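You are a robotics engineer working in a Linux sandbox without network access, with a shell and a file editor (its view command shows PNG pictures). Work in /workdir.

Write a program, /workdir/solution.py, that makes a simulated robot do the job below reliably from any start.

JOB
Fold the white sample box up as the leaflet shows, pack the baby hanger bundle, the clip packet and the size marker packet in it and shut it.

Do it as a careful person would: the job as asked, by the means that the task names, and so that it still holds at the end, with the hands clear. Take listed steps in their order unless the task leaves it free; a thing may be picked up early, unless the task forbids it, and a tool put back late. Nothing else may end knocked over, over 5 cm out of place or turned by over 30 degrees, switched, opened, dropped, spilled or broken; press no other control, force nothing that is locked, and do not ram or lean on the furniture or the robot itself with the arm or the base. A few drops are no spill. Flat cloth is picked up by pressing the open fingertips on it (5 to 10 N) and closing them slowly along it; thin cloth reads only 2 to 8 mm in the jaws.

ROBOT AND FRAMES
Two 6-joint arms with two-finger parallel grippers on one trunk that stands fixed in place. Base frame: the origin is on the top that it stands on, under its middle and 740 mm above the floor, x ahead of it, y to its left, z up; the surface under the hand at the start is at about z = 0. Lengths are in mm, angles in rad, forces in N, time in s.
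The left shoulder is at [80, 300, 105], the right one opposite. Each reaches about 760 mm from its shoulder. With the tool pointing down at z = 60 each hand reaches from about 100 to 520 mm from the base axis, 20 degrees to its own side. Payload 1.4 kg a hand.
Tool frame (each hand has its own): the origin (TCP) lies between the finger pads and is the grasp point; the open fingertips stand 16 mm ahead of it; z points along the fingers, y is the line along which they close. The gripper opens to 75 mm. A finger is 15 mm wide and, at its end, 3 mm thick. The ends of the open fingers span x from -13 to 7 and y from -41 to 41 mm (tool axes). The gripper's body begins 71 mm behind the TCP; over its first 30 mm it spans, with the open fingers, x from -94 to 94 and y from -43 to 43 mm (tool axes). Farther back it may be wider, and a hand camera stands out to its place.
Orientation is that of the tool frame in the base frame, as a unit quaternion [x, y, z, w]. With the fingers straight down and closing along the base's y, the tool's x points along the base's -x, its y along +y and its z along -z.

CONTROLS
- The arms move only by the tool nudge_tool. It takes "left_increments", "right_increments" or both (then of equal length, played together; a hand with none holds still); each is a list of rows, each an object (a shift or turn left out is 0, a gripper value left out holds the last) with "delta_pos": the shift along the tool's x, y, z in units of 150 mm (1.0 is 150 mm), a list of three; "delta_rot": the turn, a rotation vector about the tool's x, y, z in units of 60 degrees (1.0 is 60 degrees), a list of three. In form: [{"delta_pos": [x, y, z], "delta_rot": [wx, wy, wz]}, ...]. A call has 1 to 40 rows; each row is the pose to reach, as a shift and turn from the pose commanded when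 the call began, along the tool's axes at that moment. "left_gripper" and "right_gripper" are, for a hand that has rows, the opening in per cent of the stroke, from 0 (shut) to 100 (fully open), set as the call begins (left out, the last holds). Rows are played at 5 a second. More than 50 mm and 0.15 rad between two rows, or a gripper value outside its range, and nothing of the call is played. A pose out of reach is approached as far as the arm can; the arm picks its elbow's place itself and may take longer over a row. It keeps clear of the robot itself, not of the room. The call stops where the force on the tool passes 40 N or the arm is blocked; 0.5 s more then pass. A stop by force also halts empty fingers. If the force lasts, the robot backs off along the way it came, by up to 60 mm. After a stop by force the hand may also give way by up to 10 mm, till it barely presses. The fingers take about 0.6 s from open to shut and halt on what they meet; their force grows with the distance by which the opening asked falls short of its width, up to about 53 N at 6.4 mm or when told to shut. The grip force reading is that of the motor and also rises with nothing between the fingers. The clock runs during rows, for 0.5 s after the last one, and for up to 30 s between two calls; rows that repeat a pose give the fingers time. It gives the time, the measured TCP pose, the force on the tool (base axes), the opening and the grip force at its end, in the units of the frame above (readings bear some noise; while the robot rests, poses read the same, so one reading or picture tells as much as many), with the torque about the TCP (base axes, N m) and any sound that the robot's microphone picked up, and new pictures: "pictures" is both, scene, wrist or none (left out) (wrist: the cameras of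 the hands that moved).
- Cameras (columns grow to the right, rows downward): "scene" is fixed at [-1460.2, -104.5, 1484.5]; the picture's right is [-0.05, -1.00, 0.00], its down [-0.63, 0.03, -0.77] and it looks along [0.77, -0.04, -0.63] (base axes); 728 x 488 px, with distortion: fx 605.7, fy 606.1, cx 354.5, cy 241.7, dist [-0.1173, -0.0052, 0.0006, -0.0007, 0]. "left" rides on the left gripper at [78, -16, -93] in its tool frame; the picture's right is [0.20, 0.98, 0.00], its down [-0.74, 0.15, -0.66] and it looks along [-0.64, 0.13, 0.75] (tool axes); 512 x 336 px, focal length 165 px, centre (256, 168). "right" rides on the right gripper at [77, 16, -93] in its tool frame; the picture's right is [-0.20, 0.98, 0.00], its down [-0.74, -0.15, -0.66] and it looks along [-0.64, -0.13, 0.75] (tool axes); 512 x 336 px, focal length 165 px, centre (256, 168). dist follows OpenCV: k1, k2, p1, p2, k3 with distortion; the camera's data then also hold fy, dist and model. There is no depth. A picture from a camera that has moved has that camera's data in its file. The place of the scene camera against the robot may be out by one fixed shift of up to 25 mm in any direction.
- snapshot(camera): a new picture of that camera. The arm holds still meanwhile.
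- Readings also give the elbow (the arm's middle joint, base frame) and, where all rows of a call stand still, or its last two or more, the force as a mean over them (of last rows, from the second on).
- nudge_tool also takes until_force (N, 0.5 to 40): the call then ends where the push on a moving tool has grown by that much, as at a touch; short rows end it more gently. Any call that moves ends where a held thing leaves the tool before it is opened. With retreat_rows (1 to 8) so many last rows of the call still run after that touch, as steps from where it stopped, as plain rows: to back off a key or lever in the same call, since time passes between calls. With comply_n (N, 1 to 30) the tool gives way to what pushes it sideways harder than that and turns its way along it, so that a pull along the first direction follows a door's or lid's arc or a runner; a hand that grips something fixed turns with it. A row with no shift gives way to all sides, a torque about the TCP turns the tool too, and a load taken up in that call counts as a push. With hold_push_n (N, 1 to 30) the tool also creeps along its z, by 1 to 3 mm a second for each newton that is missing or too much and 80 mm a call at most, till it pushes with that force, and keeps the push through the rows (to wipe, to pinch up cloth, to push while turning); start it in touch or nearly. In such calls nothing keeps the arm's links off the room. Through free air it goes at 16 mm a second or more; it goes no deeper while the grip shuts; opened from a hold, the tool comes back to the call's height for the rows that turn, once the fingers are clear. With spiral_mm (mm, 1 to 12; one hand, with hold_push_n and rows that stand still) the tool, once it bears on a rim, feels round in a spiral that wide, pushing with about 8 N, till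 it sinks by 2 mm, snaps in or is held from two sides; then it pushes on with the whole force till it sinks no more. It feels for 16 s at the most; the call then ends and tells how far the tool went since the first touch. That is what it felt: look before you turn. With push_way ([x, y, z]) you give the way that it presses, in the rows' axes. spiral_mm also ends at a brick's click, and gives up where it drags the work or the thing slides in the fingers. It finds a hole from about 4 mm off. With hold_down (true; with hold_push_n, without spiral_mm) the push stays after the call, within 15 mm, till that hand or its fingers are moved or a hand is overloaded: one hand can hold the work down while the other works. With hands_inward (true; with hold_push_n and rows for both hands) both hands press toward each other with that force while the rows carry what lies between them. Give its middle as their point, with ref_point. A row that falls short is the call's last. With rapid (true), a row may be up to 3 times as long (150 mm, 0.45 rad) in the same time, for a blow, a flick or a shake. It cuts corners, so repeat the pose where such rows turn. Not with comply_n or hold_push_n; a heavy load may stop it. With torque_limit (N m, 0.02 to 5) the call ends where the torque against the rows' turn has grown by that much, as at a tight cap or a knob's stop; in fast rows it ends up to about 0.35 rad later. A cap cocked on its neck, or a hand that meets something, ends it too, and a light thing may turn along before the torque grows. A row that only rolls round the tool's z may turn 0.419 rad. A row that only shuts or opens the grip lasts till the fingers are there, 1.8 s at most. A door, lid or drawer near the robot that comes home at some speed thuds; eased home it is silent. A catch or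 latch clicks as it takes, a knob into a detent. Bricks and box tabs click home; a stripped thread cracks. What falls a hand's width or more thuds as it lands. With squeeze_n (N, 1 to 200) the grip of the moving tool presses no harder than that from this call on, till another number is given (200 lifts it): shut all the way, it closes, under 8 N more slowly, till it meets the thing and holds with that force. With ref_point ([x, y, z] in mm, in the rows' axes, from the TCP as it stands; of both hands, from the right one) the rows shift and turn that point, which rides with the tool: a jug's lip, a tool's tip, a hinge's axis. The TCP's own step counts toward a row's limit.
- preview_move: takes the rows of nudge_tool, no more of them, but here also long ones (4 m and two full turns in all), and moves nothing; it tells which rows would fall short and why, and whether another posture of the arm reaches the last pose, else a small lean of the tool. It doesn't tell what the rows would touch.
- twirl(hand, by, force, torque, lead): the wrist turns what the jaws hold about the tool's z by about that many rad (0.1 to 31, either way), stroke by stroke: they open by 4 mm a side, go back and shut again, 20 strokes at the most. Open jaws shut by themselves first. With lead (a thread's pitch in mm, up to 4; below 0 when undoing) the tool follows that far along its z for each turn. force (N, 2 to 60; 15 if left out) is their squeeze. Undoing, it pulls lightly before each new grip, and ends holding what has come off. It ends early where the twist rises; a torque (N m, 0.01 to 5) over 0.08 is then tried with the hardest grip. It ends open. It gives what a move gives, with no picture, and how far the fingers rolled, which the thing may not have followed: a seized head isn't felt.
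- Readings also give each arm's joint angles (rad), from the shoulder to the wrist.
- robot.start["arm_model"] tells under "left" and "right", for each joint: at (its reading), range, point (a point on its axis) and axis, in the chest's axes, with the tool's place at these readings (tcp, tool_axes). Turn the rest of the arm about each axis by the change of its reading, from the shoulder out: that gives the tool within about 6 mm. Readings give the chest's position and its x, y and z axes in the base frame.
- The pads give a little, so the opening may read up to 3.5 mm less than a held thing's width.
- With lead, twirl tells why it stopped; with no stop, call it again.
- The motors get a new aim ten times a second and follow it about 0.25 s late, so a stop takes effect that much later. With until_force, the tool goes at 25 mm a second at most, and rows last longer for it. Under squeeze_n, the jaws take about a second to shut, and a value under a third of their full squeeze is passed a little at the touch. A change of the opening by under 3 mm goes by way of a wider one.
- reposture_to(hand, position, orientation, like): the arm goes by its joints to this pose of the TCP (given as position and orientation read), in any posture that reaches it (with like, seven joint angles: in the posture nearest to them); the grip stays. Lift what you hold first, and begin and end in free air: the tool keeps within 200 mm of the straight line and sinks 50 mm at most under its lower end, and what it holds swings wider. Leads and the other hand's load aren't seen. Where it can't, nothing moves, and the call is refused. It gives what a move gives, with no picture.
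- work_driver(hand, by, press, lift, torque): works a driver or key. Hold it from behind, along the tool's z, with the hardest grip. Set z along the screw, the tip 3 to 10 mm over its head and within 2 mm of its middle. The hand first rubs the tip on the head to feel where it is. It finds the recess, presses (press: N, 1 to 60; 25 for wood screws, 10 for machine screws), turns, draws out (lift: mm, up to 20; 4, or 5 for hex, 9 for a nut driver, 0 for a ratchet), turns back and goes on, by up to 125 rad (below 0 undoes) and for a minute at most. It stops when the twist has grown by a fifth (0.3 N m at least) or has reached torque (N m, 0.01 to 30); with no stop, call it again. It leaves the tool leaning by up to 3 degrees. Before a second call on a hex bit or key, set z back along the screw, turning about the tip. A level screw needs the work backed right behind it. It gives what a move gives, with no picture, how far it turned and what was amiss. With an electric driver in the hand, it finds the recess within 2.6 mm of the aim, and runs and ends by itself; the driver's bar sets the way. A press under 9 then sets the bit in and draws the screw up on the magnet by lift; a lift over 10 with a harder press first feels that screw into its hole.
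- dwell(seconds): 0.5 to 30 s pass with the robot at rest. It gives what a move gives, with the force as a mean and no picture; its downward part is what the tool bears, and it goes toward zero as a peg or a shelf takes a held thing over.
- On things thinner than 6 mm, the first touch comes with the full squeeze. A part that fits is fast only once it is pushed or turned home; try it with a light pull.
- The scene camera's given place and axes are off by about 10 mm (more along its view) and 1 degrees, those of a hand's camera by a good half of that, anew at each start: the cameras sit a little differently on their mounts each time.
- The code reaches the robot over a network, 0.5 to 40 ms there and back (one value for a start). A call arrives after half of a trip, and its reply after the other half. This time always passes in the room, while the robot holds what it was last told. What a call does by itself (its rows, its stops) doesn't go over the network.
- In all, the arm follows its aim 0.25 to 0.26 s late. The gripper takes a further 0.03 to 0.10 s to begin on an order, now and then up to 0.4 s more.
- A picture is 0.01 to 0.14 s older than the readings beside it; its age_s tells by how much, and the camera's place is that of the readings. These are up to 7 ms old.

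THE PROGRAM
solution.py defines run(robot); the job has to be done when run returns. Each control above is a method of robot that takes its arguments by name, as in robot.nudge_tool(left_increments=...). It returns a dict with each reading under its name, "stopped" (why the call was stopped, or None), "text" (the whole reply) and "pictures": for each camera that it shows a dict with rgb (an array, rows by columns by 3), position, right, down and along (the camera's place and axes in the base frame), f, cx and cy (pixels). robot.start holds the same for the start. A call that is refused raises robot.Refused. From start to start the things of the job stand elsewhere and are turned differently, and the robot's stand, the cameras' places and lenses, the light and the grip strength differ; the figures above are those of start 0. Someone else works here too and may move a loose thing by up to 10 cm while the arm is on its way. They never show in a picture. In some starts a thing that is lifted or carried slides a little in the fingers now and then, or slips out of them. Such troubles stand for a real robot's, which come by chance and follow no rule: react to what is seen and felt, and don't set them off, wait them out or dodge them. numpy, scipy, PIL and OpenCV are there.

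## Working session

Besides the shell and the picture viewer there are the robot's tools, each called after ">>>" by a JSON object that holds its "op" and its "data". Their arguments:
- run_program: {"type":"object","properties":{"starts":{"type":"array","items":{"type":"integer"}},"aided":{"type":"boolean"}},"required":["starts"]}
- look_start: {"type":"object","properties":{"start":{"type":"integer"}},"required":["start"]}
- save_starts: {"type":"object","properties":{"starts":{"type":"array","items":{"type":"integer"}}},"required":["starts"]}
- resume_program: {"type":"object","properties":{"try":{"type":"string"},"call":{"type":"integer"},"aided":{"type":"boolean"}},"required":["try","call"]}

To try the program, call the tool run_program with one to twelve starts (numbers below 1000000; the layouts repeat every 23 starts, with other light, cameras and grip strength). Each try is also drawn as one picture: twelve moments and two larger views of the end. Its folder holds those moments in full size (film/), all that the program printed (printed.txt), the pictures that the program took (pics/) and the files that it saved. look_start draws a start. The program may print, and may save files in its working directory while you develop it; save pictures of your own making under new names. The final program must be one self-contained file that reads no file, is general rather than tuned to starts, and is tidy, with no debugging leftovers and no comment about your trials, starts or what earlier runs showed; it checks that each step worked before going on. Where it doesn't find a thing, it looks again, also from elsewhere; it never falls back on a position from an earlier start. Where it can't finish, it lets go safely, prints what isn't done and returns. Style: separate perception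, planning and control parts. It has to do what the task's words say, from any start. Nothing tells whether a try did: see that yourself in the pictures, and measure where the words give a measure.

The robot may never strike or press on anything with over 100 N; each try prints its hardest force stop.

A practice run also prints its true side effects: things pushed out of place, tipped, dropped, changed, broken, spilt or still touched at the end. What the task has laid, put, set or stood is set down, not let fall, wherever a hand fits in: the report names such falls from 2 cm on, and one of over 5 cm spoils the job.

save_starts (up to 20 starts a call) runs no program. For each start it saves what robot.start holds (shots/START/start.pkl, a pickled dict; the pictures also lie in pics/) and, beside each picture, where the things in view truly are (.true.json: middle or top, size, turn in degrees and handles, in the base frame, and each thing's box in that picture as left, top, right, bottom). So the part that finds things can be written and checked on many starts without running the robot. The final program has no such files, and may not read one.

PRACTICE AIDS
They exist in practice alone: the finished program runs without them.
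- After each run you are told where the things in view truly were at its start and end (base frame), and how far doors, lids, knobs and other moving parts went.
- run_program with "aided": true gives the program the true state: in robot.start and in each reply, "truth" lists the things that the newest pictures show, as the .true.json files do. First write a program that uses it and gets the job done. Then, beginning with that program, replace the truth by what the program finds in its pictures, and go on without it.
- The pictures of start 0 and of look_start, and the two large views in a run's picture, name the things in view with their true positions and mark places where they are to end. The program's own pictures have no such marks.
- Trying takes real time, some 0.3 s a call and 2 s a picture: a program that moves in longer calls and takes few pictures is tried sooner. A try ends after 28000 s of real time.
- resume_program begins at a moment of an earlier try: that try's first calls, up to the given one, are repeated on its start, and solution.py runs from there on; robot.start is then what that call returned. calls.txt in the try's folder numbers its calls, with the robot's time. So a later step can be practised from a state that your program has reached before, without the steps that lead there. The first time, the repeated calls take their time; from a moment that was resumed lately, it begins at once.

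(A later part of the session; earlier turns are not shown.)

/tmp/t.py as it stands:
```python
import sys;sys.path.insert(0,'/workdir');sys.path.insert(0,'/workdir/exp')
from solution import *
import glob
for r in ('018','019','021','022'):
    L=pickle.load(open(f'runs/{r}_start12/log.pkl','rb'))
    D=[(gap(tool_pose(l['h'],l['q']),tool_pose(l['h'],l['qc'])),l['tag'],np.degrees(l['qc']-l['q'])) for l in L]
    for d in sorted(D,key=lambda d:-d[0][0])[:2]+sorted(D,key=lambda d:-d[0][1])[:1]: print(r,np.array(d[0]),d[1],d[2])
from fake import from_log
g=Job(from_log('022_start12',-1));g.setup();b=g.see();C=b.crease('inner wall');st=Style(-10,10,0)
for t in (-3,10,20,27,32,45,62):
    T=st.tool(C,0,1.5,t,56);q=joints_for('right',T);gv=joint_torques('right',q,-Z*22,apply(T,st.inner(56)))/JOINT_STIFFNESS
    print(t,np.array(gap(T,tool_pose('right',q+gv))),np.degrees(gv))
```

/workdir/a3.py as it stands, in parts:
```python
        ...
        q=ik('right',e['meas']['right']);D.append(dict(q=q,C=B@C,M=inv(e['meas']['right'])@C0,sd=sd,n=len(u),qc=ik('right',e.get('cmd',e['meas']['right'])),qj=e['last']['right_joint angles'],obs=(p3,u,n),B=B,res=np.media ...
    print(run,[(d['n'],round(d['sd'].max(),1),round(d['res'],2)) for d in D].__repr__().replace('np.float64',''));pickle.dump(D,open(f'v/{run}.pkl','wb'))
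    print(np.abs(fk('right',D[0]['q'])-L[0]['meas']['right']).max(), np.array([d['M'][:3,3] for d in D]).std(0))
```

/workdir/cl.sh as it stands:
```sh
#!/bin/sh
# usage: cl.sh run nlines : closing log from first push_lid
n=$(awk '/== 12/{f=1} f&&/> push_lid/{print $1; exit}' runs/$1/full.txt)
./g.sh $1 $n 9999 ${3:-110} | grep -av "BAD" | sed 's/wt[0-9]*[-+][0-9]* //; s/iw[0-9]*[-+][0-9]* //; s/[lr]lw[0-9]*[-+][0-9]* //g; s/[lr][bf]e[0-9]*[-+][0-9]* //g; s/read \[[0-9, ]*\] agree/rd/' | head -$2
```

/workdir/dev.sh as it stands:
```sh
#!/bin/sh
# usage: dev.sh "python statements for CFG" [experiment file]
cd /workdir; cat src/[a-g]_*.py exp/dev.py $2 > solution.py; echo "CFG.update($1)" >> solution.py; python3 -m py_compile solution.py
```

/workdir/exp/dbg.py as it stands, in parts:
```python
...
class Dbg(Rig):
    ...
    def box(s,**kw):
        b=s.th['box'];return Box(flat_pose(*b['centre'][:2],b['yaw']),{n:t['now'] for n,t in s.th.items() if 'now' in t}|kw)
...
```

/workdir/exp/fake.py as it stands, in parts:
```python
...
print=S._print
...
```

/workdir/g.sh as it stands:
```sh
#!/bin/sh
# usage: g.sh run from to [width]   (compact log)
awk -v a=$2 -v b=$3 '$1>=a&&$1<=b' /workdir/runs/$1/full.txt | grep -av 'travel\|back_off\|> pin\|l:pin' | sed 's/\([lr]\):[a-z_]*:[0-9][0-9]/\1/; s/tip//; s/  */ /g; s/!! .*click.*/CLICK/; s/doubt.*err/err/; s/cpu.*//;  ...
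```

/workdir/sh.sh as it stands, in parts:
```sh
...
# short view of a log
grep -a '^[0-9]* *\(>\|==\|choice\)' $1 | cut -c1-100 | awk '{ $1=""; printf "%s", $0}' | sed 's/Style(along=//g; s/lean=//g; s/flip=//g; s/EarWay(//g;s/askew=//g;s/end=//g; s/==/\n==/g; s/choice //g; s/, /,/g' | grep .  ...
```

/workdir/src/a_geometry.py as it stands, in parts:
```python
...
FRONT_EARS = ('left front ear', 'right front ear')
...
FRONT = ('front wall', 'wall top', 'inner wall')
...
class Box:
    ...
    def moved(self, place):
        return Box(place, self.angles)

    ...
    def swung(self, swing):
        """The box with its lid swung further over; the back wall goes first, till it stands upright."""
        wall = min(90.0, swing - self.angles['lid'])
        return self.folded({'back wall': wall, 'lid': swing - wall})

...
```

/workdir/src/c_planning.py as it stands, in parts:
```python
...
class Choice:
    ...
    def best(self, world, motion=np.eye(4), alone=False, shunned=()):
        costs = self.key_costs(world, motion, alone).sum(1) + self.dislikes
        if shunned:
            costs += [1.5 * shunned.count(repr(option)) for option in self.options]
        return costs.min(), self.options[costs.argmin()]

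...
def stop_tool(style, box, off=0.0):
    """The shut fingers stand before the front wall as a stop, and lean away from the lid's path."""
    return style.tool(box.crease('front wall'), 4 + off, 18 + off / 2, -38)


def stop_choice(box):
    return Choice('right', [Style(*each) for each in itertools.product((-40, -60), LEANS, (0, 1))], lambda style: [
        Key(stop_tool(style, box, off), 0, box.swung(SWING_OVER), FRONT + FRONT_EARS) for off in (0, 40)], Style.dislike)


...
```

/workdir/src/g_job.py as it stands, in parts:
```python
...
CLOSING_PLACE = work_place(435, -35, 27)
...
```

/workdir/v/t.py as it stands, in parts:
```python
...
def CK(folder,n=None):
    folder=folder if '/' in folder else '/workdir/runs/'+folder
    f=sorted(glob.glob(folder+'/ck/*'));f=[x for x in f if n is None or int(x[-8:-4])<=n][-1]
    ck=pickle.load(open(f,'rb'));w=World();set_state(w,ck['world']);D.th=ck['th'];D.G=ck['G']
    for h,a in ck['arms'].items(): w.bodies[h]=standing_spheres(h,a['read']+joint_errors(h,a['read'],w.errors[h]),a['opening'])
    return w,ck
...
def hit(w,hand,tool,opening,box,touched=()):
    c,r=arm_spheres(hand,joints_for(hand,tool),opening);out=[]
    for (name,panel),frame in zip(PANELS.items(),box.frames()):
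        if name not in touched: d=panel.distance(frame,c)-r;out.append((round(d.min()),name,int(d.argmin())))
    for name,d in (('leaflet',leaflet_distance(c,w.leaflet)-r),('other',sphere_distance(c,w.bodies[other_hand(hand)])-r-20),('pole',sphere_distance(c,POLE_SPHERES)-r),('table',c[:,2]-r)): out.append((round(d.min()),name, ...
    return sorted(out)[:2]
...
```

```bash
cd /workdir && for k in 21 10; do awk '/== 11/{f=1} f' v/fake$k/full.txt | grep -a "> \|choice\|LIMIT" | grep -av "> rest\|> pin\|hover" | sed 's/Style(along=/S(/; s/lean=//; s/flip=//; s/np.float64//; s/array//g; s/  */ /g' | cut -c1-120; done; cat v/h.py - > v/t.py <<'E'
w,ck=CK('071_start40',912);b=w.box.moved(CLOSING_PLACE);s=stop_choice(b).best(w,alone=True);print(s)
for sw in (138,149,153): print(hit(w,'right',stop_tool(s[1],b),0,b.swung(sw),FRONT+FRONT_EARS))
E
OPENBLAS_NUM_THREADS=1 python3 v/t.py
```

```text
418 > drag left baby hanger bundle
418 choice 3.8 ((1.6440946490996025), ([ 97.2, 171.4, 8. ]), ([ 36.9, -47.3, -0. ]), 5, 95)
418 LIMIT left [17.9 -4.4] ['drag']
423 > transfer right baby hanger bundle 
423 choice 1.1 (S(0, 0, 0), 0)
433 > transfer left clip packet 
433 choice 0.0 (S(0, 0, 0), 20)
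443 > transfer right clip packet 
443 choice 0.3 (S(0, 12, 1), 0)
452 > transfer right size marker packet 
452 choice 0.2 (S(0, 12, 1), 0)
461 > slide (425 11 27)
467 > push_lid
467 choice 0.4 S(-60, 30, 1)
469 > swing_flat_lid
469 choice 0.5 LidWay(along=75, yaw=-15, roll=80, pitches=(30, 35))
470 > swing_lid 138.0
470 > bear_lid (165 184 -173) 0.0
471 > bear_lid (178 179 -173) 0.00474113287042103
472 > bear_lid (198 172 -173) 0.00949607217547474
473 > bear_lid (223 162 -173) 0.014612469256379884
474 > bear_lid (253 151 -173) 0.020484067689590567
475 > bear_lid (287 139 -173) 0.027485445746156804
476 > bear_lid (323 126 -173) 0.03611801513976758
477 > bear_lid (357 114 -173) 0.04691912911907244
478 > bear_lid (383 104 -174) 0.059673350007952305
479 > bear_lid (408 95 -174) 0.07156980646939344
480 > bear_lid (431 87 -174) 0.0786275481797871
481 > bear_lid (451 79 -174) 0.08078595290339899
482 > bear_lid (451 79 -174) 0.08012664875105395
483 > bear_lid (434 79 -168) 0.07946734459871078
484 > bear_lid (418 79 -162) 0.07945635142634086
485 > bear_lid (404 79 -156) 0.08086756420120417
486 > bear_lid (396 79 -153) 0.08383341226697263
487 > bear_lid (372 88 -153) 0.08768270696741758
490 > tuck_in
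490 choice 0.3 S(-20, 20, 1)
513 > leave_hinge
515 > leave_hinge
515 > back_off right
515 > back_off left
418 > transfer right baby hanger bundle 
418 choice 0.4 (S(0, 0, 0), 0)
428 > transfer left clip packet 
428 choice 3.9 (S(-26, -38, 0), 20)
438 > transfer right clip packet 
438 choice 0.3 (S(0, 12, 1), 0)
447 > transfer right size marker packet 
447 choice 0.2 (S(0, 12, 1), 0)
456 > slide (418 -8 27)
462 > push_lid
462 choice 0.5 S(-60, 30, 1)
464 > swing_flat_lid
464 choice 1.5 LidWay(along=75, yaw=-15, roll=80, pitches=(30, 35))
465 > swing_lid 138.0
465 > bear_lid (158 165 -173) 0.0
466 > bear_lid (171 160 -173) 0.004907200278467934
467 > bear_lid (191 153 -173) 0.009810606767286319
468 > bear_lid (216 144 -173) 0.01503531333804112
469 > bear_lid (246 133 -173) 0.02097014743645493
470 > bear_lid (280 120 -173) 0.02798997402878649
471 > bear_lid (316 107 -173) 0.03659420797329049
472 > bear_lid (350 95 -173) 0.04732449004292002
473 > bear_lid (376 85 -174) 0.060001702004933065
474 > bear_lid (401 76 -174) 0.0718552147472608
475 > bear_lid (424 68 -174) 0.07882023594807092
476 > bear_lid (444 61 -174) 0.08081428954814515
477 > bear_lid (444 61 -174) 0.07998434273606861
478 > bear_lid (427 61 -168) 0.07915439592403795
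479 > bear_lid (411 61 -162) 0.07898889268582535
480 > bear_lid (397 61 -156) 0.0802879875075493
481 > bear_lid (389 61 -153) 0.08318618827502085
482 > bear_lid (366 69 -153) 0.08699055447455362
485 > tuck_in
485 choice 0.4 S(-20, 20, 1)
508 > leave_hinge
510 > leave_hinge
510 > back_off right
510 > back_off left
(np.float64(0.6025097989496582), Style(along=-40, lean=30, flip=0))
[(21, 'table', 25), (25, 'floor', 2)]
[(16, 'tuck', 30), (21, 'table', 25)]
[(5, 'tuck', 20), (21, 'table', 25)]
```

```bash
cd /workdir && sed -i "s/'bear_lid',//" exp/dev.py; sed -n 103,107p exp/dev.py | cut -c1-250; rm -rf bak/src72; cp -r src bak/src72; ./dev.sh "last=12"; df -h /workdir | tail -1
```

```text
    return r
for _n in [n for n in vars(Hands) if n[0]!='_' and n not in('choose','approach','expect','pinch','take_panel','leave_panel','take_wall','leave_wall','pin_for','hover','persist','lift_off','let_go','roll_up','level','hold_lid')]:
    @patch(Hands,_n)
    def _(old,s,*a,**k):
        checkpoint(old.__name__);say(' >',old.__name__,*[x if isinstance(x,(str,int,float)) else UV(x) if getattr(x,'shape',0)==(4,4) else getattr(x,'hand','') for x in a]);return old(s,*a,**k)
/dev/vda        252G  3.9G   78G   5% /
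```

```bash
cd /workdir && sed -i "s/'hold_lid')/'bear_lid')/" exp/dev.py && ./dev.sh "last=12" && echo ok
```

```text
ok
```

>>> {"op": "run_program", "data": {"starts": [47,48,49,50,51,54,57,60,62,64,65,66], "aided": true}}

```text
start 47: the program ran to its end; ended at 1759 s after 1004 calls; force stops 2, the hardest at 40 N; side effects: none; picture: runs/072_start47/film.png
truly, at the start (base frame, mm): white sample box middle [266.0, -372.0, 2.0], turned 43.0 degrees; baby hanger bundle middle [127.0, 149.0, 8.0], turned -178.0 degrees; white sample box inside top [265.0, -371.0, 3.0], turned 43.0 degrees; clip packet middle [342.0, 316.0, 9.0], turned 121.0 degrees; size marker packet middle [582.0, -619.0, 9.0], turned -58.0 degrees; white sample box right side middle [369.0, -276.0, 2.0], turned to 0.0 degrees (shut 90.0, open 0.0); white sample box right front ear middle [449.0, -363.0, 2.0], turned to -0.0 degrees (shut 90.0, open 0.0); white sample box right back ear middle [289.0, -190.0, 2.0], turned to 0.0 degrees (shut 90.0, open 0.0); leaflet middle [522.0, -116.0, 133.0], turned -37.0 degrees; white sample box front wall middle [348.0, -461.0, 2.0], turned to -0.0 degrees (shut 90.0, open 0.0); white sample box wall top middle [370.0, -484.0, 2.0], turned to -0.0 degrees (shut 90.0, open 0.0); white sample box inner wall middle [392.0, -508.0, 2.0], turned to -0.0 degrees (shut 90.0, open 0.0); white sample box back wall middle [184.0, -284.0, 2.0], turned to -0.0 degrees (shut 90.0, open 0.0); white sample box right lid wing middle [198.0, -108.0, 2.0], turned to 0.0 degrees (shut 90.0, open 0.0); white sample box left side middle [163.0, -468.0, 2.0], turned to 0.0 degrees (shut 90.0, open 0.0); white sample box left front ear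 middle [243.0, -554.0, 2.0], turned to -0.0 degrees (shut 90.0, open 0.0)
truly, at the end (base frame, mm): white sample box middle [275.0, -256.0, 2.0], turned 32.0 degrees; baby hanger bundle middle [268.0, -237.0, 11.0], turned 31.0 degrees; white sample box inside top [274.0, -255.0, 3.0], turned 32.0 degrees; clip packet middle [339.0, -249.0, 12.0], turned -60.0 degrees; size marker packet middle [241.0, -307.0, 12.0], turned -59.0 degrees; white sample box lid middle [182.0, -107.0, 108.0], turned to 40.6 degrees (shut 90.0, open 0.0); white sample box lid flap middle [164.0, -78.0, 212.0], turned to 19.8 degrees (shut 90.0, open 0.0); white sample box right lid wing middle [283.0, -66.0, 120.0], turned to 88.2 degrees (shut 90.0, open 0.0); white sample box left lid wing middle [103.0, -179.0, 120.0], turned to 95.3 degrees (shut 90.0, open 0.0); white sample box right back ear middle [297.0, -136.0, 31.0], turned to 87.2 degrees (shut 90.0, open 0.0); white sample box back wall middle [213.0, -157.0, 15.0], turned to 27.0 degrees (shut 90.0, open 0.0); white sample box left back ear middle [158.0, -225.0, 31.0], turned to 88.3 degrees (shut 90.0, open 0.0); white sample box right side middle [370.0, -197.0, 31.0], turned to 89.6 degrees (shut 90.0, open 0.0); white sample box wall top middle [322.0, -331.0, 60.0], turned to 84.6 degrees (shut 90.0, open 0.0); white sample box left side middle [180.0, -316.0, 31.0], turned to 89.1 degrees (shut 90.0, open 0.0); white sample box inner wall middle [320.0, -328.0, 32.0], turned to 94.7 degrees (shut 90.0, open 0.0)
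truly, parts that move: white sample box right side turns from 90 (shut) to 0 (open) degrees: 0 at the start, 0 to 148.8 on the way, 89.6 at the end; white sample box right front ear turns from 90 (shut) to 0 (open) degrees: -0 at the start, -30.9 to 146 on the way, 89.6 at the end; white sample box right back ear turns from 90 (shut) to 0 (open) degrees: 0 at the start, -31.3 to 149.8 on the way, 87.2 at the end; white sample box front wall turns from 90 (shut) to 0 (open) degrees: -0 at the start, -0.2 to 90.6 on the way, 89.5 at the end; white sample box wall top turns from 90 (shut) to 0 (open) degrees: -0 at the start, -1.3 to 86.8 on the way, 84.6 at the end; white sample box inner wall turns from 90 (shut) to 0 (open) degrees: -0 at the start, -0 to 126.5 on the way, 94.7 at the end; white sample box back wall turns from 90 (shut) to 0 (open) degrees: -0 at the start, -4.9 to 90.4 on the way, 27 at the end; white sample box right lid wing turns from 90 (shut) to 0 (open) degrees: 0 at the start, 0 to 151.1 on the way, 88.2 at the end
986 trying again, as the left hand cannot reach where it is needed
997 trying again, as the left hand cannot reach where it is needed
1004 FAIL step 12 Failure('5 tries did not do it') [('shut', 2966), ('until', 2801)]
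1004 sim 1759 real 2476 cpu 154 mem 262

start 48: the program ran to its end; ended at 1672 s after 994 calls; force stops 0; side effects: none; picture: runs/072_start48/film.png
truly, at the start (base frame, mm): white sample box middle [309.0, -381.0, 2.0], turned 74.0 degrees; baby hanger bundle middle [231.0, 64.0, 8.0], turned 11.0 degrees; white sample box inside top [308.0, -381.0, 3.0], turned 74.0 degrees; clip packet middle [361.0, 214.0, 9.0], turned -122.0 degrees; size marker packet middle [611.0, -510.0, 9.0], turned -92.0 degrees; white sample box right front ear middle [460.0, -277.0, 2.0], turned to -0.0 degrees (shut 90.0, open 0.0); white sample box right side middle [347.0, -245.0, 2.0], turned to 0.0 degrees (shut 90.0, open 0.0); white sample box front wall middle [426.0, -413.0, 2.0], turned to -0.0 degrees (shut 90.0, open 0.0); white sample box wall top middle [457.0, -422.0, 2.0], turned to -0.0 degrees (shut 90.0, open 0.0); white sample box inner wall middle [487.0, -431.0, 2.0], turned to -0.0 degrees (shut 90.0, open 0.0); white sample box right back ear middle [234.0, -214.0, 2.0], turned to 0.0 degrees (shut 90.0, open 0.0); leaflet middle [586.0, -162.0, 133.0], turned -52.0 degrees; white sample box back wall middle [193.0, -349.0, 2.0], turned to -0.0 degrees (shut 90.0, open 0.0); white sample box left front ear middle [385.0, -548.0, 2.0], turned to -0.0 degrees (shut 90.0, open 0.0); white sample box left side middle [271.0, -516.0, 2.0], turned to 0.0 degrees (shut 90.0, open 0.0); white sample box right lid wing middle [113.0, -192.0, 2.0], turned to 0.0 degrees (shut 90.0, open 0.0)
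truly, at the end (base frame, mm): white sample box middle [277.0, -280.0, 2.0], turned 20.0 degrees; baby hanger bundle middle [267.0, -263.0, 11.0], turned 20.0 degrees; white sample box left front ear middle [229.0, -391.0, 31.0], turned to 89.6 degrees (shut 90.0, open 0.0); white sample box left side middle [172.0, -318.0, 31.0], turned to 89.4 degrees (shut 90.0, open 0.0); white sample box left lid wing middle [174.0, -313.0, 38.0], turned to 88.2 degrees (shut 90.0, open 0.0); white sample box wall top middle [307.0, -363.0, 60.0], turned to 83.3 degrees (shut 90.0, open 0.0); white sample box front wall middle [308.0, -366.0, 31.0], turned to 89.6 degrees (shut 90.0, open 0.0); white sample box lid flap middle [304.0, -355.0, 37.0], turned to 88.3 degrees (shut 90.0, open 0.0); white sample box inner wall middle [306.0, -359.0, 32.0], turned to 95.9 degrees (shut 90.0, open 0.0); white sample box lid middle [274.0, -273.0, 61.0], turned to 91.4 degrees (shut 90.0, open 0.0); white sample box left back ear middle [169.0, -225.0, 31.0], turned to 89.5 degrees (shut 90.0, open 0.0); white sample box right front ear middle [384.0, -335.0, 30.0], turned to 89.6 degrees (shut 90.0, open 0.0); white sample box back wall middle [245.0, -192.0, 31.0], turned to 87.7 degrees (shut 90.0, open 0.0); white sample box right lid wing middle [377.0, -240.0, 38.0], turned to 88.5 degrees (shut 90.0, open 0.0); white sample box right side middle [381.0, -242.0, 31.0], turned to 90.1 degrees (shut 90.0, open 0.0); white sample box right back ear middle [323.0, -168.0, 30.0], turned to 89.5 degrees (shut 90.0, open 0.0)
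truly, parts that move: white sample box right front ear turns from 90 (shut) to 0 (open) degrees: -0 at the start, -32.3 to 148.9 on the way, 89.6 at the end; white sample box right side turns from 90 (shut) to 0 (open) degrees: 0 at the start, 0 to 149.1 on the way, 90.1 at the end; white sample box front wall turns from 90 (shut) to 0 (open) degrees: -0 at the start, -0.2 to 90.6 on the way, 89.6 at the end; white sample box wall top turns from 90 (shut) to 0 (open) degrees: -0 at the start, -1.4 to 84.9 on the way, 83.3 at the end; white sample box inner wall turns from 90 (shut) to 0 (open) degrees: -0 at the start, -0 to 129.2 on the way, 95.9 at the end; white sample box right back ear turns from 90 (shut) to 0 (open) degrees: 0 at the start, -32.7 to 151.9 on the way, 89.5 at the end; white sample box back wall turns from 90 (shut) to 0 (open) degrees: -0 at the start, -3.4 to 90.4 on the way, 87.7 at the end; white sample box left front ear turns from 90 (shut) to 0 (open) degrees: -0 at the start, -27.8 to 149.8 on the way, 89.6 at the end
877 trying again, as a move was stopped in row 5 (right hand): the held thing left the tool; the commanded pose is now the measure
994 END {'rfe': 90, 'rs': 90, 'fw': 90, 'wt': 83, 'iw': 96, 'rbe': 90, 'bw': 88, 'lfe': 90, 'ls': 89, 'rlw': 88, 'l': 91, 't': 88,
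994 sim 1672 real 2342 cpu 128 mem 263

start 49: the program ran to its end; ended at 2134 s after 1243 calls; force stops 1, the hardest at 40 N; side effects: none; picture: runs/072_start49/film.png
truly, at the start (base frame, mm): white sample box middle [386.0, -392.0, 2.0], turned 46.0 degrees; baby hanger bundle middle [298.0, 95.0, 8.0], turned 16.0 degrees; white sample box inside top [384.0, -390.0, 3.0], turned 46.0 degrees; clip packet middle [422.0, 191.0, 9.0], turned -69.0 degrees; size marker packet middle [543.0, -647.0, 9.0], turned 106.0 degrees; white sample box right back ear middle [399.0, -209.0, 2.0], turned to 0.0 degrees (shut 90.0, open 0.0); white sample box right side middle [484.0, -291.0, 2.0], turned to 0.0 degrees (shut 90.0, open 0.0); white sample box back wall middle [299.0, -307.0, 2.0], turned to -0.0 degrees (shut 90.0, open 0.0); white sample box right front ear middle [568.0, -373.0, 2.0], turned to -0.0 degrees (shut 90.0, open 0.0); leaflet middle [553.0, -124.0, 133.0], turned -46.0 degrees; white sample box right lid wing middle [304.0, -131.0, 2.0], turned to 0.0 degrees (shut 90.0, open 0.0); white sample box lid middle [216.0, -227.0, 2.0], turned to 0.0 degrees (shut 90.0, open 0.0); white sample box front wall middle [472.0, -476.0, 2.0], turned to -0.0 degrees (shut 90.0, open 0.0); white sample box wall top middle [496.0, -498.0, 2.0], turned to -0.0 degrees (shut 90.0, open 0.0); white sample box left back ear middle [203.0, -410.0, 2.0], turned to 0.0 degrees (shut 90.0, open 0.0); white sample box left side middle [288.0, -493.0, 2.0], turned to 0.0 degrees (shut 90.0, open 0.0)
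truly, at the end (base frame, mm): white sample box middle [310.0, -333.0, 2.0], turned 2.0 degrees; clip packet middle [366.0, -366.0, 12.0], turned -88.0 degrees; size marker packet middle [256.0, -364.0, 12.0], turned 92.0 degrees; white sample box lid middle [309.0, -304.0, 110.0], turned to 60.6 degrees (shut 90.0, open 0.0); white sample box lid flap middle [312.0, -395.0, 173.0], turned to 5.6 degrees (shut 90.0, open 0.0); white sample box back wall middle [307.0, -238.0, 31.0], turned to 83.4 degrees (shut 90.0, open 0.0); white sample box left lid wing middle [202.0, -324.0, 94.0], turned to 88.1 degrees (shut 90.0, open 0.0); white sample box right lid wing middle [417.0, -317.0, 94.0], turned to 88.1 degrees (shut 90.0, open 0.0); white sample box left back ear middle [225.0, -247.0, 31.0], turned to 89.1 degrees (shut 90.0, open 0.0); white sample box wall top middle [313.0, -421.0, 60.0], turned to 79.3 degrees (shut 90.0, open 0.0); white sample box left side middle [198.0, -336.0, 31.0], turned to 89.2 degrees (shut 90.0, open 0.0); white sample box inner wall middle [313.0, -417.0, 32.0], turned to 99.8 degrees (shut 90.0, open 0.0); white sample box front wall middle [313.0, -424.0, 31.0], turned to 89.6 degrees (shut 90.0, open 0.0); leaflet middle [553.0, -124.0, 133.0], turned -46.0 degrees
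truly, parts that move: white sample box right back ear turns from 90 (shut) to 0 (open) degrees: 0 at the start, -32.1 to 150.8 on the way, 89.1 at the end; white sample box right side turns from 90 (shut) to 0 (open) degrees: 0 at the start, 0 to 149 on the way, 89.2 at the end; white sample box back wall turns from 90 (shut) to 0 (open) degrees: -0 at the start, -3.4 to 90.5 on the way, 83.4 at the end; white sample box right front ear turns from 90 (shut) to 0 (open) degrees: -0 at the start, -31.7 to 149.5 on the way, 89.6 at the end; white sample box right lid wing turns from 90 (shut) to 0 (open) degrees: 0 at the start, 0 to 158.5 on the way, 88.1 at the end; white sample box lid turns from 90 (shut) to 0 (open) degrees: 0 at the start, -1 to 91.1 on the way, 60.6 at the end; white sample box front wall turns from 90 (shut) to 0 (open) degrees: -0 at the start, -0.6 to 90.5 on the way, 89.6 at the end; white sample box wall top turns from 90 (shut) to 0 (open) degrees: -0 at the start, -1.2 to 82.4 on the way, 79.3 at the end
1033 trying again, as the box is not to be seen
1243 FAIL step 12 Failure('5 tries did not do it') [('shut', 2966), ('until', 2801)]
1243 sim 2134 real 3155 cpu 190 mem 275

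start 50: the program ran to its end; ended at 127 s after 73 calls; force stops 0; side effects: none; picture: runs/072_start50/film.png
truly, at the start (base frame, mm): white sample box middle [302.0, -429.0, 2.0], turned 65.0 degrees; baby hanger bundle middle [265.0, 208.0, 8.0], turned 139.0 degrees; white sample box inside top [301.0, -429.0, 3.0], turned 65.0 degrees; clip packet middle [496.0, 152.0, 9.0], turned 27.0 degrees; size marker packet middle [603.0, -385.0, 9.0], turned -46.0 degrees; white sample box left side middle [242.0, -557.0, 2.0], turned to 0.0 degrees (shut 90.0, open 0.0); white sample box left back ear middle [136.0, -506.0, 2.0], turned to 0.0 degrees (shut 90.0, open 0.0); white sample box left front ear middle [349.0, -607.0, 2.0], turned to -0.0 degrees (shut 90.0, open 0.0); white sample box left lid wing middle [30.0, -444.0, 2.0], turned to 0.0 degrees (shut 90.0, open 0.0); white sample box back wall middle [193.0, -378.0, 2.0], turned to -0.0 degrees (shut 90.0, open 0.0); white sample box front wall middle [412.0, -481.0, 2.0], turned to -0.0 degrees (shut 90.0, open 0.0); white sample box wall top middle [441.0, -495.0, 2.0], turned to -0.0 degrees (shut 90.0, open 0.0); white sample box inner wall middle [470.0, -508.0, 2.0], turned to -0.0 degrees (shut 90.0, open 0.0); white sample box lid middle [89.0, -328.0, 2.0], turned to -0.0 degrees (shut 90.0, open 0.0); white sample box right side middle [362.0, -302.0, 2.0], turned to 0.0 degrees (shut 90.0, open 0.0); leaflet middle [469.0, -95.0, 133.0], turned -45.0 degrees
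truly, at the end (base frame, mm): white sample box middle [302.0, -429.0, 2.0], turned 65.0 degrees; baby hanger bundle middle [265.0, 208.0, 8.0], turned 139.0 degrees; white sample box inside top [301.0, -429.0, 3.0], turned 65.0 degrees; size marker packet middle [603.0, -385.0, 9.0], turned -46.0 degrees; white sample box left back ear middle [136.0, -506.0, 2.0], turned to 0.0 degrees (shut 90.0, open 0.0); white sample box left side middle [242.0, -557.0, 2.0], turned to 0.0 degrees (shut 90.0, open 0.0); white sample box left lid wing middle [30.0, -444.0, 2.0], turned to 0.0 degrees (shut 90.0, open 0.0); white sample box right lid wing middle [141.0, -209.0, 2.0], turned to 0.0 degrees (shut 90.0, open 0.0); white sample box back wall middle [193.0, -378.0, 2.0], turned to -0.0 degrees (shut 90.0, open 0.0); white sample box lid middle [89.0, -328.0, 2.0], turned to -0.0 degrees (shut 90.0, open 0.0); white sample box lid flap middle [-12.0, -281.0, 2.0], turned to 0.0 degrees (shut 90.0, open 0.0); white sample box right back ear middle [256.0, -252.0, 2.0], turned to 0.0 degrees (shut 90.0, open 0.0); white sample box left front ear middle [349.0, -607.0, 2.0], turned to -0.0 degrees (shut 90.0, open 0.0); white sample box front wall middle [412.0, -481.0, 2.0], turned to -0.0 degrees (shut 90.0, open 0.0); white sample box right side middle [362.0, -302.0, 2.0], turned to 0.0 degrees (shut 90.0, open 0.0); white sample box wall top middle [441.0, -495.0, 2.0], turned to -0.0 degrees (shut 90.0, open 0.0)
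truly, parts that move: white sample box left side turns from 90 (shut) to 0 (open) degrees: 0 at the start, 0 to 0 on the way, 0 at the end; white sample box left back ear turns from 90 (shut) to 0 (open) degrees: 0 at the start, 0 to 0 on the way, 0 at the end; white sample box left front ear turns from 90 (shut) to 0 (open) degrees: -0 at the start, -0 to -0 on the way, -0 at the end; white sample box left lid wing turns from 90 (shut) to 0 (open) degrees: 0 at the start, 0 to 0 on the way, 0 at the end; white sample box back wall turns from 90 (shut) to 0 (open) degrees: -0 at the start, -0 to -0 on the way, -0 at the end; white sample box front wall turns from 90 (shut) to 0 (open) degrees: -0 at the start, -0 to -0 on the way, -0 at the end; white sample box wall top turns from 90 (shut) to 0 (open) degrees: -0 at the start, -0 to -0 on the way, -0 at the end; white sample box inner wall turns from 90 (shut) to 0 (open) degrees: -0 at the start, -0 to -0 on the way, -0 at the end
73 FAIL step 0 Failure('the pictures of the left hand do not agree on where the box is') [('find_all', 2819), ('survey', 2160), ('
73 sim 127 real 175 cpu 12 mem 183

start 51: the program ran to its end; ended at 1739 s after 992 calls; force stops 0; side effects: none; picture: runs/072_start51/film.png
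truly, at the start (base frame, mm): white sample box middle [318.0, -479.0, 2.0], turned 41.0 degrees; baby hanger bundle middle [278.0, 202.0, 8.0], turned -120.0 degrees; white sample box inside top [317.0, -477.0, 3.0], turned 41.0 degrees; clip packet middle [464.0, 122.0, 9.0], turned -154.0 degrees; size marker packet middle [620.0, -501.0, 9.0], turned -106.0 degrees; white sample box left side middle [211.0, -570.0, 2.0], turned to 0.0 degrees (shut 90.0, open 0.0); white sample box left front ear middle [288.0, -660.0, 2.0], turned to -0.0 degrees (shut 90.0, open 0.0); white sample box left back ear middle [134.0, -481.0, 2.0], turned to 0.0 degrees (shut 90.0, open 0.0); white sample box front wall middle [396.0, -570.0, 2.0], turned to -0.0 degrees (shut 90.0, open 0.0); white sample box wall top middle [417.0, -595.0, 2.0], turned to -0.0 degrees (shut 90.0, open 0.0); white sample box inner wall middle [438.0, -619.0, 2.0], turned to -0.0 degrees (shut 90.0, open 0.0); white sample box back wall middle [239.0, -387.0, 2.0], turned to -0.0 degrees (shut 90.0, open 0.0); white sample box left lid wing middle [63.0, -381.0, 2.0], turned to 0.0 degrees (shut 90.0, open 0.0); white sample box lid middle [164.0, -299.0, 2.0], turned to 0.0 degrees (shut 90.0, open 0.0); white sample box right side middle [424.0, -387.0, 2.0], turned to 0.0 degrees (shut 90.0, open 0.0); white sample box right front ear middle [501.0, -477.0, 2.0], turned to -0.0 degrees (shut 90.0, open 0.0)
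truly, at the end (base frame, mm): clip packet middle [354.0, -333.0, 12.0], turned 109.0 degrees; size marker packet middle [249.0, -369.0, 12.0], turned 110.0 degrees; white sample box left side middle [186.0, -367.0, 31.0], turned to 89.6 degrees (shut 90.0, open 0.0); white sample box wall top middle [322.0, -408.0, 60.0], turned to 81.8 degrees (shut 90.0, open 0.0); white sample box front wall middle [323.0, -412.0, 31.0], turned to 89.6 degrees (shut 90.0, open 0.0); white sample box inner wall middle [321.0, -405.0, 32.0], turned to 97.4 degrees (shut 90.0, open 0.0); white sample box lid flap middle [319.0, -401.0, 29.0], turned to 85.7 degrees (shut 90.0, open 0.0); white sample box lid middle [288.0, -319.0, 56.0], turned to 94.2 degrees (shut 90.0, open 0.0); white sample box back wall middle [257.0, -240.0, 31.0], turned to 87.9 degrees (shut 90.0, open 0.0); white sample box right side middle [394.0, -285.0, 31.0], turned to 89.6 degrees (shut 90.0, open 0.0)
truly, parts that move: white sample box left side turns from 90 (shut) to 0 (open) degrees: 0 at the start, 0 to 146.9 on the way, 89.6 at the end; white sample box left front ear turns from 90 (shut) to 0 (open) degrees: -0 at the start, -25.6 to 151.5 on the way, 89.6 at the end; white sample box left back ear turns from 90 (shut) to 0 (open) degrees: 0 at the start, -25.9 to 151.1 on the way, 89.5 at the end; white sample box front wall turns from 90 (shut) to 0 (open) degrees: -0 at the start, -0.2 to 90.5 on the way, 89.6 at the end; white sample box wall top turns from 90 (shut) to 0 (open) degrees: -0 at the start, -0.8 to 86.3 on the way, 81.8 at the end; white sample box inner wall turns from 90 (shut) to 0 (open) degrees: -0 at the start, -0 to 126.3 on the way, 97.4 at the end; white sample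 box back wall turns from 90 (shut) to 0 (open) degrees: -0 at the start, -4.9 to 90.4 on the way, 87.9 at the end; white sample box left lid wing turns from 90 (shut) to 0 (open) degrees: 0 at the start, 0 to 158.4 on the way, 89.6 at the end
913 trying again, as the left hand cannot reach where it is needed
992 END {'ls': 90, 'lfe': 90, 'lbe': 90, 'fw': 90, 'wt': 82, 'iw': 97, 'bw': 88, 'llw': 90, 'l': 94, 'rs': 90, 'rfe': 90, 't': 86,
992 sim 1739 real 2571 cpu 141 mem 268

start 54: the program ran to its end; ended at 2107 s after 1203 calls; force stops 0; side effects: samples lid is still touched; picture: runs/072_start54/film.png
truly, at the start (base frame, mm): white sample box middle [287.0, -386.0, 2.0], turned 28.0 degrees; baby hanger bundle middle [228.0, 221.0, 8.0], turned -35.0 degrees; white sample box inside top [287.0, -385.0, 3.0], turned 28.0 degrees; clip packet middle [458.0, 125.0, 9.0], turned -157.0 degrees; size marker packet middle [655.0, -605.0, 9.0], turned 91.0 degrees; white sample box right side middle [412.0, -321.0, 2.0], turned to 0.0 degrees (shut 90.0, open 0.0); white sample box right back ear middle [358.0, -217.0, 2.0], turned to 0.0 degrees (shut 90.0, open 0.0); white sample box right front ear middle [466.0, -425.0, 2.0], turned to -0.0 degrees (shut 90.0, open 0.0); leaflet middle [574.0, -195.0, 133.0], turned -44.0 degrees; white sample box back wall middle [231.0, -279.0, 2.0], turned to -0.0 degrees (shut 90.0, open 0.0); white sample box front wall middle [343.0, -493.0, 2.0], turned to -0.0 degrees (shut 90.0, open 0.0); white sample box right lid wing middle [291.0, -113.0, 2.0], turned to 0.0 degrees (shut 90.0, open 0.0); white sample box wall top middle [358.0, -522.0, 2.0], turned to -0.0 degrees (shut 90.0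, open 0.0); white sample box lid middle [178.0, -177.0, 2.0], turned to 0.0 degrees (shut 90.0, open 0.0); white sample box inner wall middle [373.0, -550.0, 2.0], turned to -0.0 degrees (shut 90.0, open 0.0); white sample box left side middle [163.0, -451.0, 2.0], turned to 0.0 degrees (shut 90.0, open 0.0)
truly, at the end (base frame, mm): white sample box middle [293.0, -311.0, 2.0], turned 20.0 degrees; baby hanger bundle middle [304.0, -306.0, 11.0], turned 19.0 degrees; clip packet middle [364.0, -328.0, 12.0], turned 109.0 degrees; size marker packet middle [250.0, -359.0, 12.0], turned 108.0 degrees; white sample box lid middle [269.0, -246.0, 121.0], turned to 67.6 degrees (shut 90.0, open 0.0); white sample box lid flap middle [295.0, -316.0, 198.0], turned to 35.4 degrees (shut 90.0, open 0.0); white sample box back wall middle [257.0, -211.0, 27.0], turned to 59.1 degrees (shut 90.0, open 0.0); white sample box wall top middle [323.0, -394.0, 60.0], turned to 84.8 degrees (shut 90.0, open 0.0); white sample box left back ear middle [188.0, -269.0, 30.0], turned to 115.9 degrees (shut 90.0, open 0.0); white sample box right side middle [397.0, -273.0, 31.0], turned to 91.3 degrees (shut 90.0, open 0.0); white sample box inner wall middle [322.0, -391.0, 32.0], turned to 94.5 degrees (shut 90.0, open 0.0); white sample box front wall middle [324.0, -398.0, 31.0], turned to 89.5 degrees (shut 90.0, open 0.0); white sample box left side middle [189.0, -349.0, 31.0], turned to 91.3 degrees (shut 90.0, open 0.0); leaflet middle [616.0, -160.0, 133.0], turned -48.0 degrees
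truly, parts that move: white sample box right side turns from 90 (shut) to 0 (open) degrees: 0 at the start, 0 to 148.4 on the way, 91.3 at the end; white sample box right back ear turns from 90 (shut) to 0 (open) degrees: 0 at the start, -29.2 to 148.2 on the way, 114.3 at the end; white sample box right front ear turns from 90 (shut) to 0 (open) degrees: -0 at the start, -28.9 to 140.6 on the way, 89.6 at the end; white sample box back wall turns from 90 (shut) to 0 (open) degrees: -0 at the start, -3.6 to 90.4 on the way, 59.1 at the end; white sample box front wall turns from 90 (shut) to 0 (open) degrees: -0 at the start, -0.2 to 90.5 on the way, 89.5 at the end; white sample box right lid wing turns from 90 (shut) to 0 (open) degrees: 0 at the start, 0 to 172 on the way, 118.4 at the end; white sample box wall top turns from 90 (shut) to 0 (open) degrees: -0 at the start, -1.1 to 88.7 on the way, 84.8 at the end; white sample box lid turns from 90 (shut) to 0 (open) degrees: 0 at the start, -1.1 to 102.4 on the way, 67.6 at the end
1094 trying again, as the box is not to be seen
1105 trying again, as no free path for the left arm
1203 FAIL step 12 Failure('5 tries did not do it') [('shut', 2966), ('until', 2801)]
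1203 sim 2107 real 3106 cpu 232 mem 267

start 57: the program ran to its end; ended at 1694 s after 983 calls; force stops 0; side effects: none; picture: runs/072_start57/film.png
truly, at the start (base frame, mm): white sample box middle [311.0, -372.0, 2.0], turned 40.0 degrees; baby hanger bundle middle [199.0, 121.0, 8.0], turned -9.0 degrees; white sample box inside top [310.0, -371.0, 3.0], turned 40.0 degrees; clip packet middle [379.0, 257.0, 9.0], turned 74.0 degrees; size marker packet middle [607.0, -616.0, 9.0], turned 117.0 degrees; white sample box right side middle [419.0, -282.0, 2.0], turned to 0.0 degrees (shut 90.0, open 0.0); white sample box right back ear middle [344.0, -192.0, 2.0], turned to 0.0 degrees (shut 90.0, open 0.0); white sample box right front ear middle [494.0, -373.0, 2.0], turned to -0.0 degrees (shut 90.0, open 0.0); white sample box back wall middle [234.0, -279.0, 2.0], turned to -0.0 degrees (shut 90.0, open 0.0); white sample box front wall middle [388.0, -465.0, 2.0], turned to -0.0 degrees (shut 90.0, open 0.0); white sample box wall top middle [409.0, -490.0, 2.0], turned to -0.0 degrees (shut 90.0, open 0.0); white sample box inner wall middle [429.0, -515.0, 2.0], turned to -0.0 degrees (shut 90.0, open 0.0); leaflet middle [587.0, -103.0, 133.0], turned -48.0 degrees; white sample box right lid wing middle [258.0, -105.0, 2.0], turned to 0.0 degrees (shut 90.0, open 0.0); white sample box left side middle [203.0, -462.0, 2.0], turned to 0.0 degrees (shut 90.0, open 0.0); white sample box lid middle [160.0, -190.0, 2.0], turned to 0.0 degrees (shut 90.0, open 0.0)
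truly, at the end (base frame, mm): white sample box inside top [335.0, -275.0, 3.0], turned 26.0 degrees; clip packet middle [398.0, -276.0, 12.0], turned -65.0 degrees; size marker packet middle [293.0, -327.0, 12.0], turned 116.0 degrees; white sample box left side middle [235.0, -326.0, 31.0], turned to 89.6 degrees (shut 90.0, open 0.0); white sample box left lid wing middle [241.0, -319.0, 36.0], turned to 97.1 degrees (shut 90.0, open 0.0); white sample box wall top middle [375.0, -356.0, 60.0], turned to 85.1 degrees (shut 90.0, open 0.0); white sample box inner wall middle [373.0, -353.0, 32.0], turned to 94.2 degrees (shut 90.0, open 0.0); white sample box lid flap middle [371.0, -349.0, 32.0], turned to 86.9 degrees (shut 90.0, open 0.0); white sample box lid middle [333.0, -270.0, 58.0], turned to 92.9 degrees (shut 90.0, open 0.0); white sample box back wall middle [295.0, -194.0, 31.0], turned to 87.9 degrees (shut 90.0, open 0.0)
truly, parts that move: white sample box right side turns from 90 (shut) to 0 (open) degrees: 0 at the start, 0 to 149.1 on the way, 89.6 at the end; white sample box right back ear turns from 90 (shut) to 0 (open) degrees: 0 at the start, -32.2 to 152 on the way, 89.5 at the end; white sample box right front ear turns from 90 (shut) to 0 (open) degrees: -0 at the start, -31.9 to 151.1 on the way, 89.6 at the end; white sample box back wall turns from 90 (shut) to 0 (open) degrees: -0 at the start, -5.9 to 90.5 on the way, 87.9 at the end; white sample box front wall turns from 90 (shut) to 0 (open) degrees: -0 at the start, -0.2 to 90.5 on the way, 89.5 at the end; white sample box wall top turns from 90 (shut) to 0 (open) degrees: -0 at the start, -0.4 to 88.6 on the way, 85.1 at the end; white sample box inner wall turns from 90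 (shut) to 0 (open) degrees: -0 at the start, -0.2 to 126.3 on the way, 94.2 at the end; white sample box right lid wing turns from 90 (shut) to 0 (open) degrees: 0 at the start, 0 to 157 on the way, 89.3 at the end
983 END {'rs': 90, 'rbe': 90, 'rfe': 90, 'bw': 88, 'fw': 90, 'wt': 85, 'iw': 94, 'rlw': 89, 'ls': 90, 'l': 93, 't': 87, 'llw': 97,
983 sim 1694 real 2443 cpu 127 mem 266

start 60: the program ran to its end; ended at 1736 s after 1010 calls; force stops 1, the hardest at 40 N; side effects: none; picture: runs/072_start60/film.png
truly, at the start (base frame, mm): white sample box middle [302.0, -446.0, 2.0], turned 25.0 degrees; baby hanger bundle middle [217.0, 154.0, 8.0], turned -60.0 degrees; white sample box inside top [301.0, -445.0, 3.0], turned 25.0 degrees; clip packet middle [154.0, -1.0, 9.0], turned -155.0 degrees; size marker packet middle [575.0, -579.0, 9.0], turned 110.0 degrees; white sample box left front ear middle [225.0, -612.0, 2.0], turned to -0.0 degrees (shut 90.0, open 0.0); white sample box left side middle [175.0, -506.0, 2.0], turned to 0.0 degrees (shut 90.0, open 0.0); white sample box front wall middle [353.0, -556.0, 2.0], turned to -0.0 degrees (shut 90.0, open 0.0); white sample box wall top middle [367.0, -585.0, 2.0], turned to -0.0 degrees (shut 90.0, open 0.0); white sample box inner wall middle [380.0, -614.0, 2.0], turned to -0.0 degrees (shut 90.0, open 0.0); white sample box left back ear middle [125.0, -399.0, 2.0], turned to 0.0 degrees (shut 90.0, open 0.0); white sample box back wall middle [251.0, -337.0, 2.0], turned to -0.0 degrees (shut 90.0, open 0.0); white sample box right front ear middle [479.0, -493.0, 2.0], turned to -0.0 degrees (shut 90.0, open 0.0); white sample box right side middle [430.0, -387.0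, 2.0], turned to 0.0 degrees (shut 90.0, open 0.0); white sample box lid middle [202.0, -232.0, 2.0], turned to 0.0 degrees (shut 90.0, open 0.0); white sample box right back ear middle [380.0, -280.0, 2.0], turned to 0.0 degrees (shut 90.0, open 0.0)
truly, at the end (base frame, mm): white sample box middle [304.0, -291.0, 2.0], turned 26.0 degrees; baby hanger bundle middle [295.0, -267.0, 11.0], turned 26.0 degrees; white sample box inside top [303.0, -289.0, 3.0], turned 26.0 degrees; clip packet middle [366.0, -283.0, 12.0], turned 114.0 degrees; size marker packet middle [264.0, -330.0, 12.0], turned 116.0 degrees; white sample box left side middle [204.0, -339.0, 31.0], turned to 89.6 degrees (shut 90.0, open 0.0); white sample box left lid wing middle [205.0, -334.0, 34.0], turned to 88.3 degrees (shut 90.0, open 0.0); white sample box wall top middle [343.0, -370.0, 60.0], turned to 78.9 degrees (shut 90.0, open 0.0); white sample box front wall middle [344.0, -373.0, 31.0], turned to 89.6 degrees (shut 90.0, open 0.0); white sample box lid flap middle [339.0, -363.0, 29.0], turned to 86.0 degrees (shut 90.0, open 0.0); white sample box lid middle [301.0, -284.0, 57.0], turned to 93.9 degrees (shut 90.0, open 0.0); white sample box back wall middle [264.0, -207.0, 31.0], turned to 87.9 degrees (shut 90.0, open 0.0); white sample box right side middle [405.0, -242.0, 31.0], turned to 89.6 degrees (shut 90.0, open 0.0)
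truly, parts that move: white sample box left front ear turns from 90 (shut) to 0 (open) degrees: -0 at the start, -38.6 to 151.9 on the way, 89.6 at the end; white sample box left side turns from 90 (shut) to 0 (open) degrees: 0 at the start, 0 to 150.6 on the way, 89.6 at the end; white sample box front wall turns from 90 (shut) to 0 (open) degrees: -0 at the start, -0.2 to 90.5 on the way, 89.6 at the end; white sample box wall top turns from 90 (shut) to 0 (open) degrees: -0 at the start, -0.9 to 90.4 on the way, 78.9 at the end; white sample box inner wall turns from 90 (shut) to 0 (open) degrees: -0 at the start, -0 to 124.4 on the way, 100.2 at the end; white sample box left back ear turns from 90 (shut) to 0 (open) degrees: 0 at the start, -38.9 to 152 on the way, 89.5 at the end; white sample box back wall turns from 90 (shut) to 0 (open) degrees: -0 at the start, -5.6 to 90.4 on the way, 87.9 at the end; white sample box right front ear turns from 90 (shut) to 0 (open) degrees: -0 at the start, -27.6 to 146.7 on the way, 89.6 at the end
877   !! right hand out of reach, approached as far as the arm can: row 7 (row 7: the arm would meet the robot's body; short by 3.
878 trying again, as a move fell short
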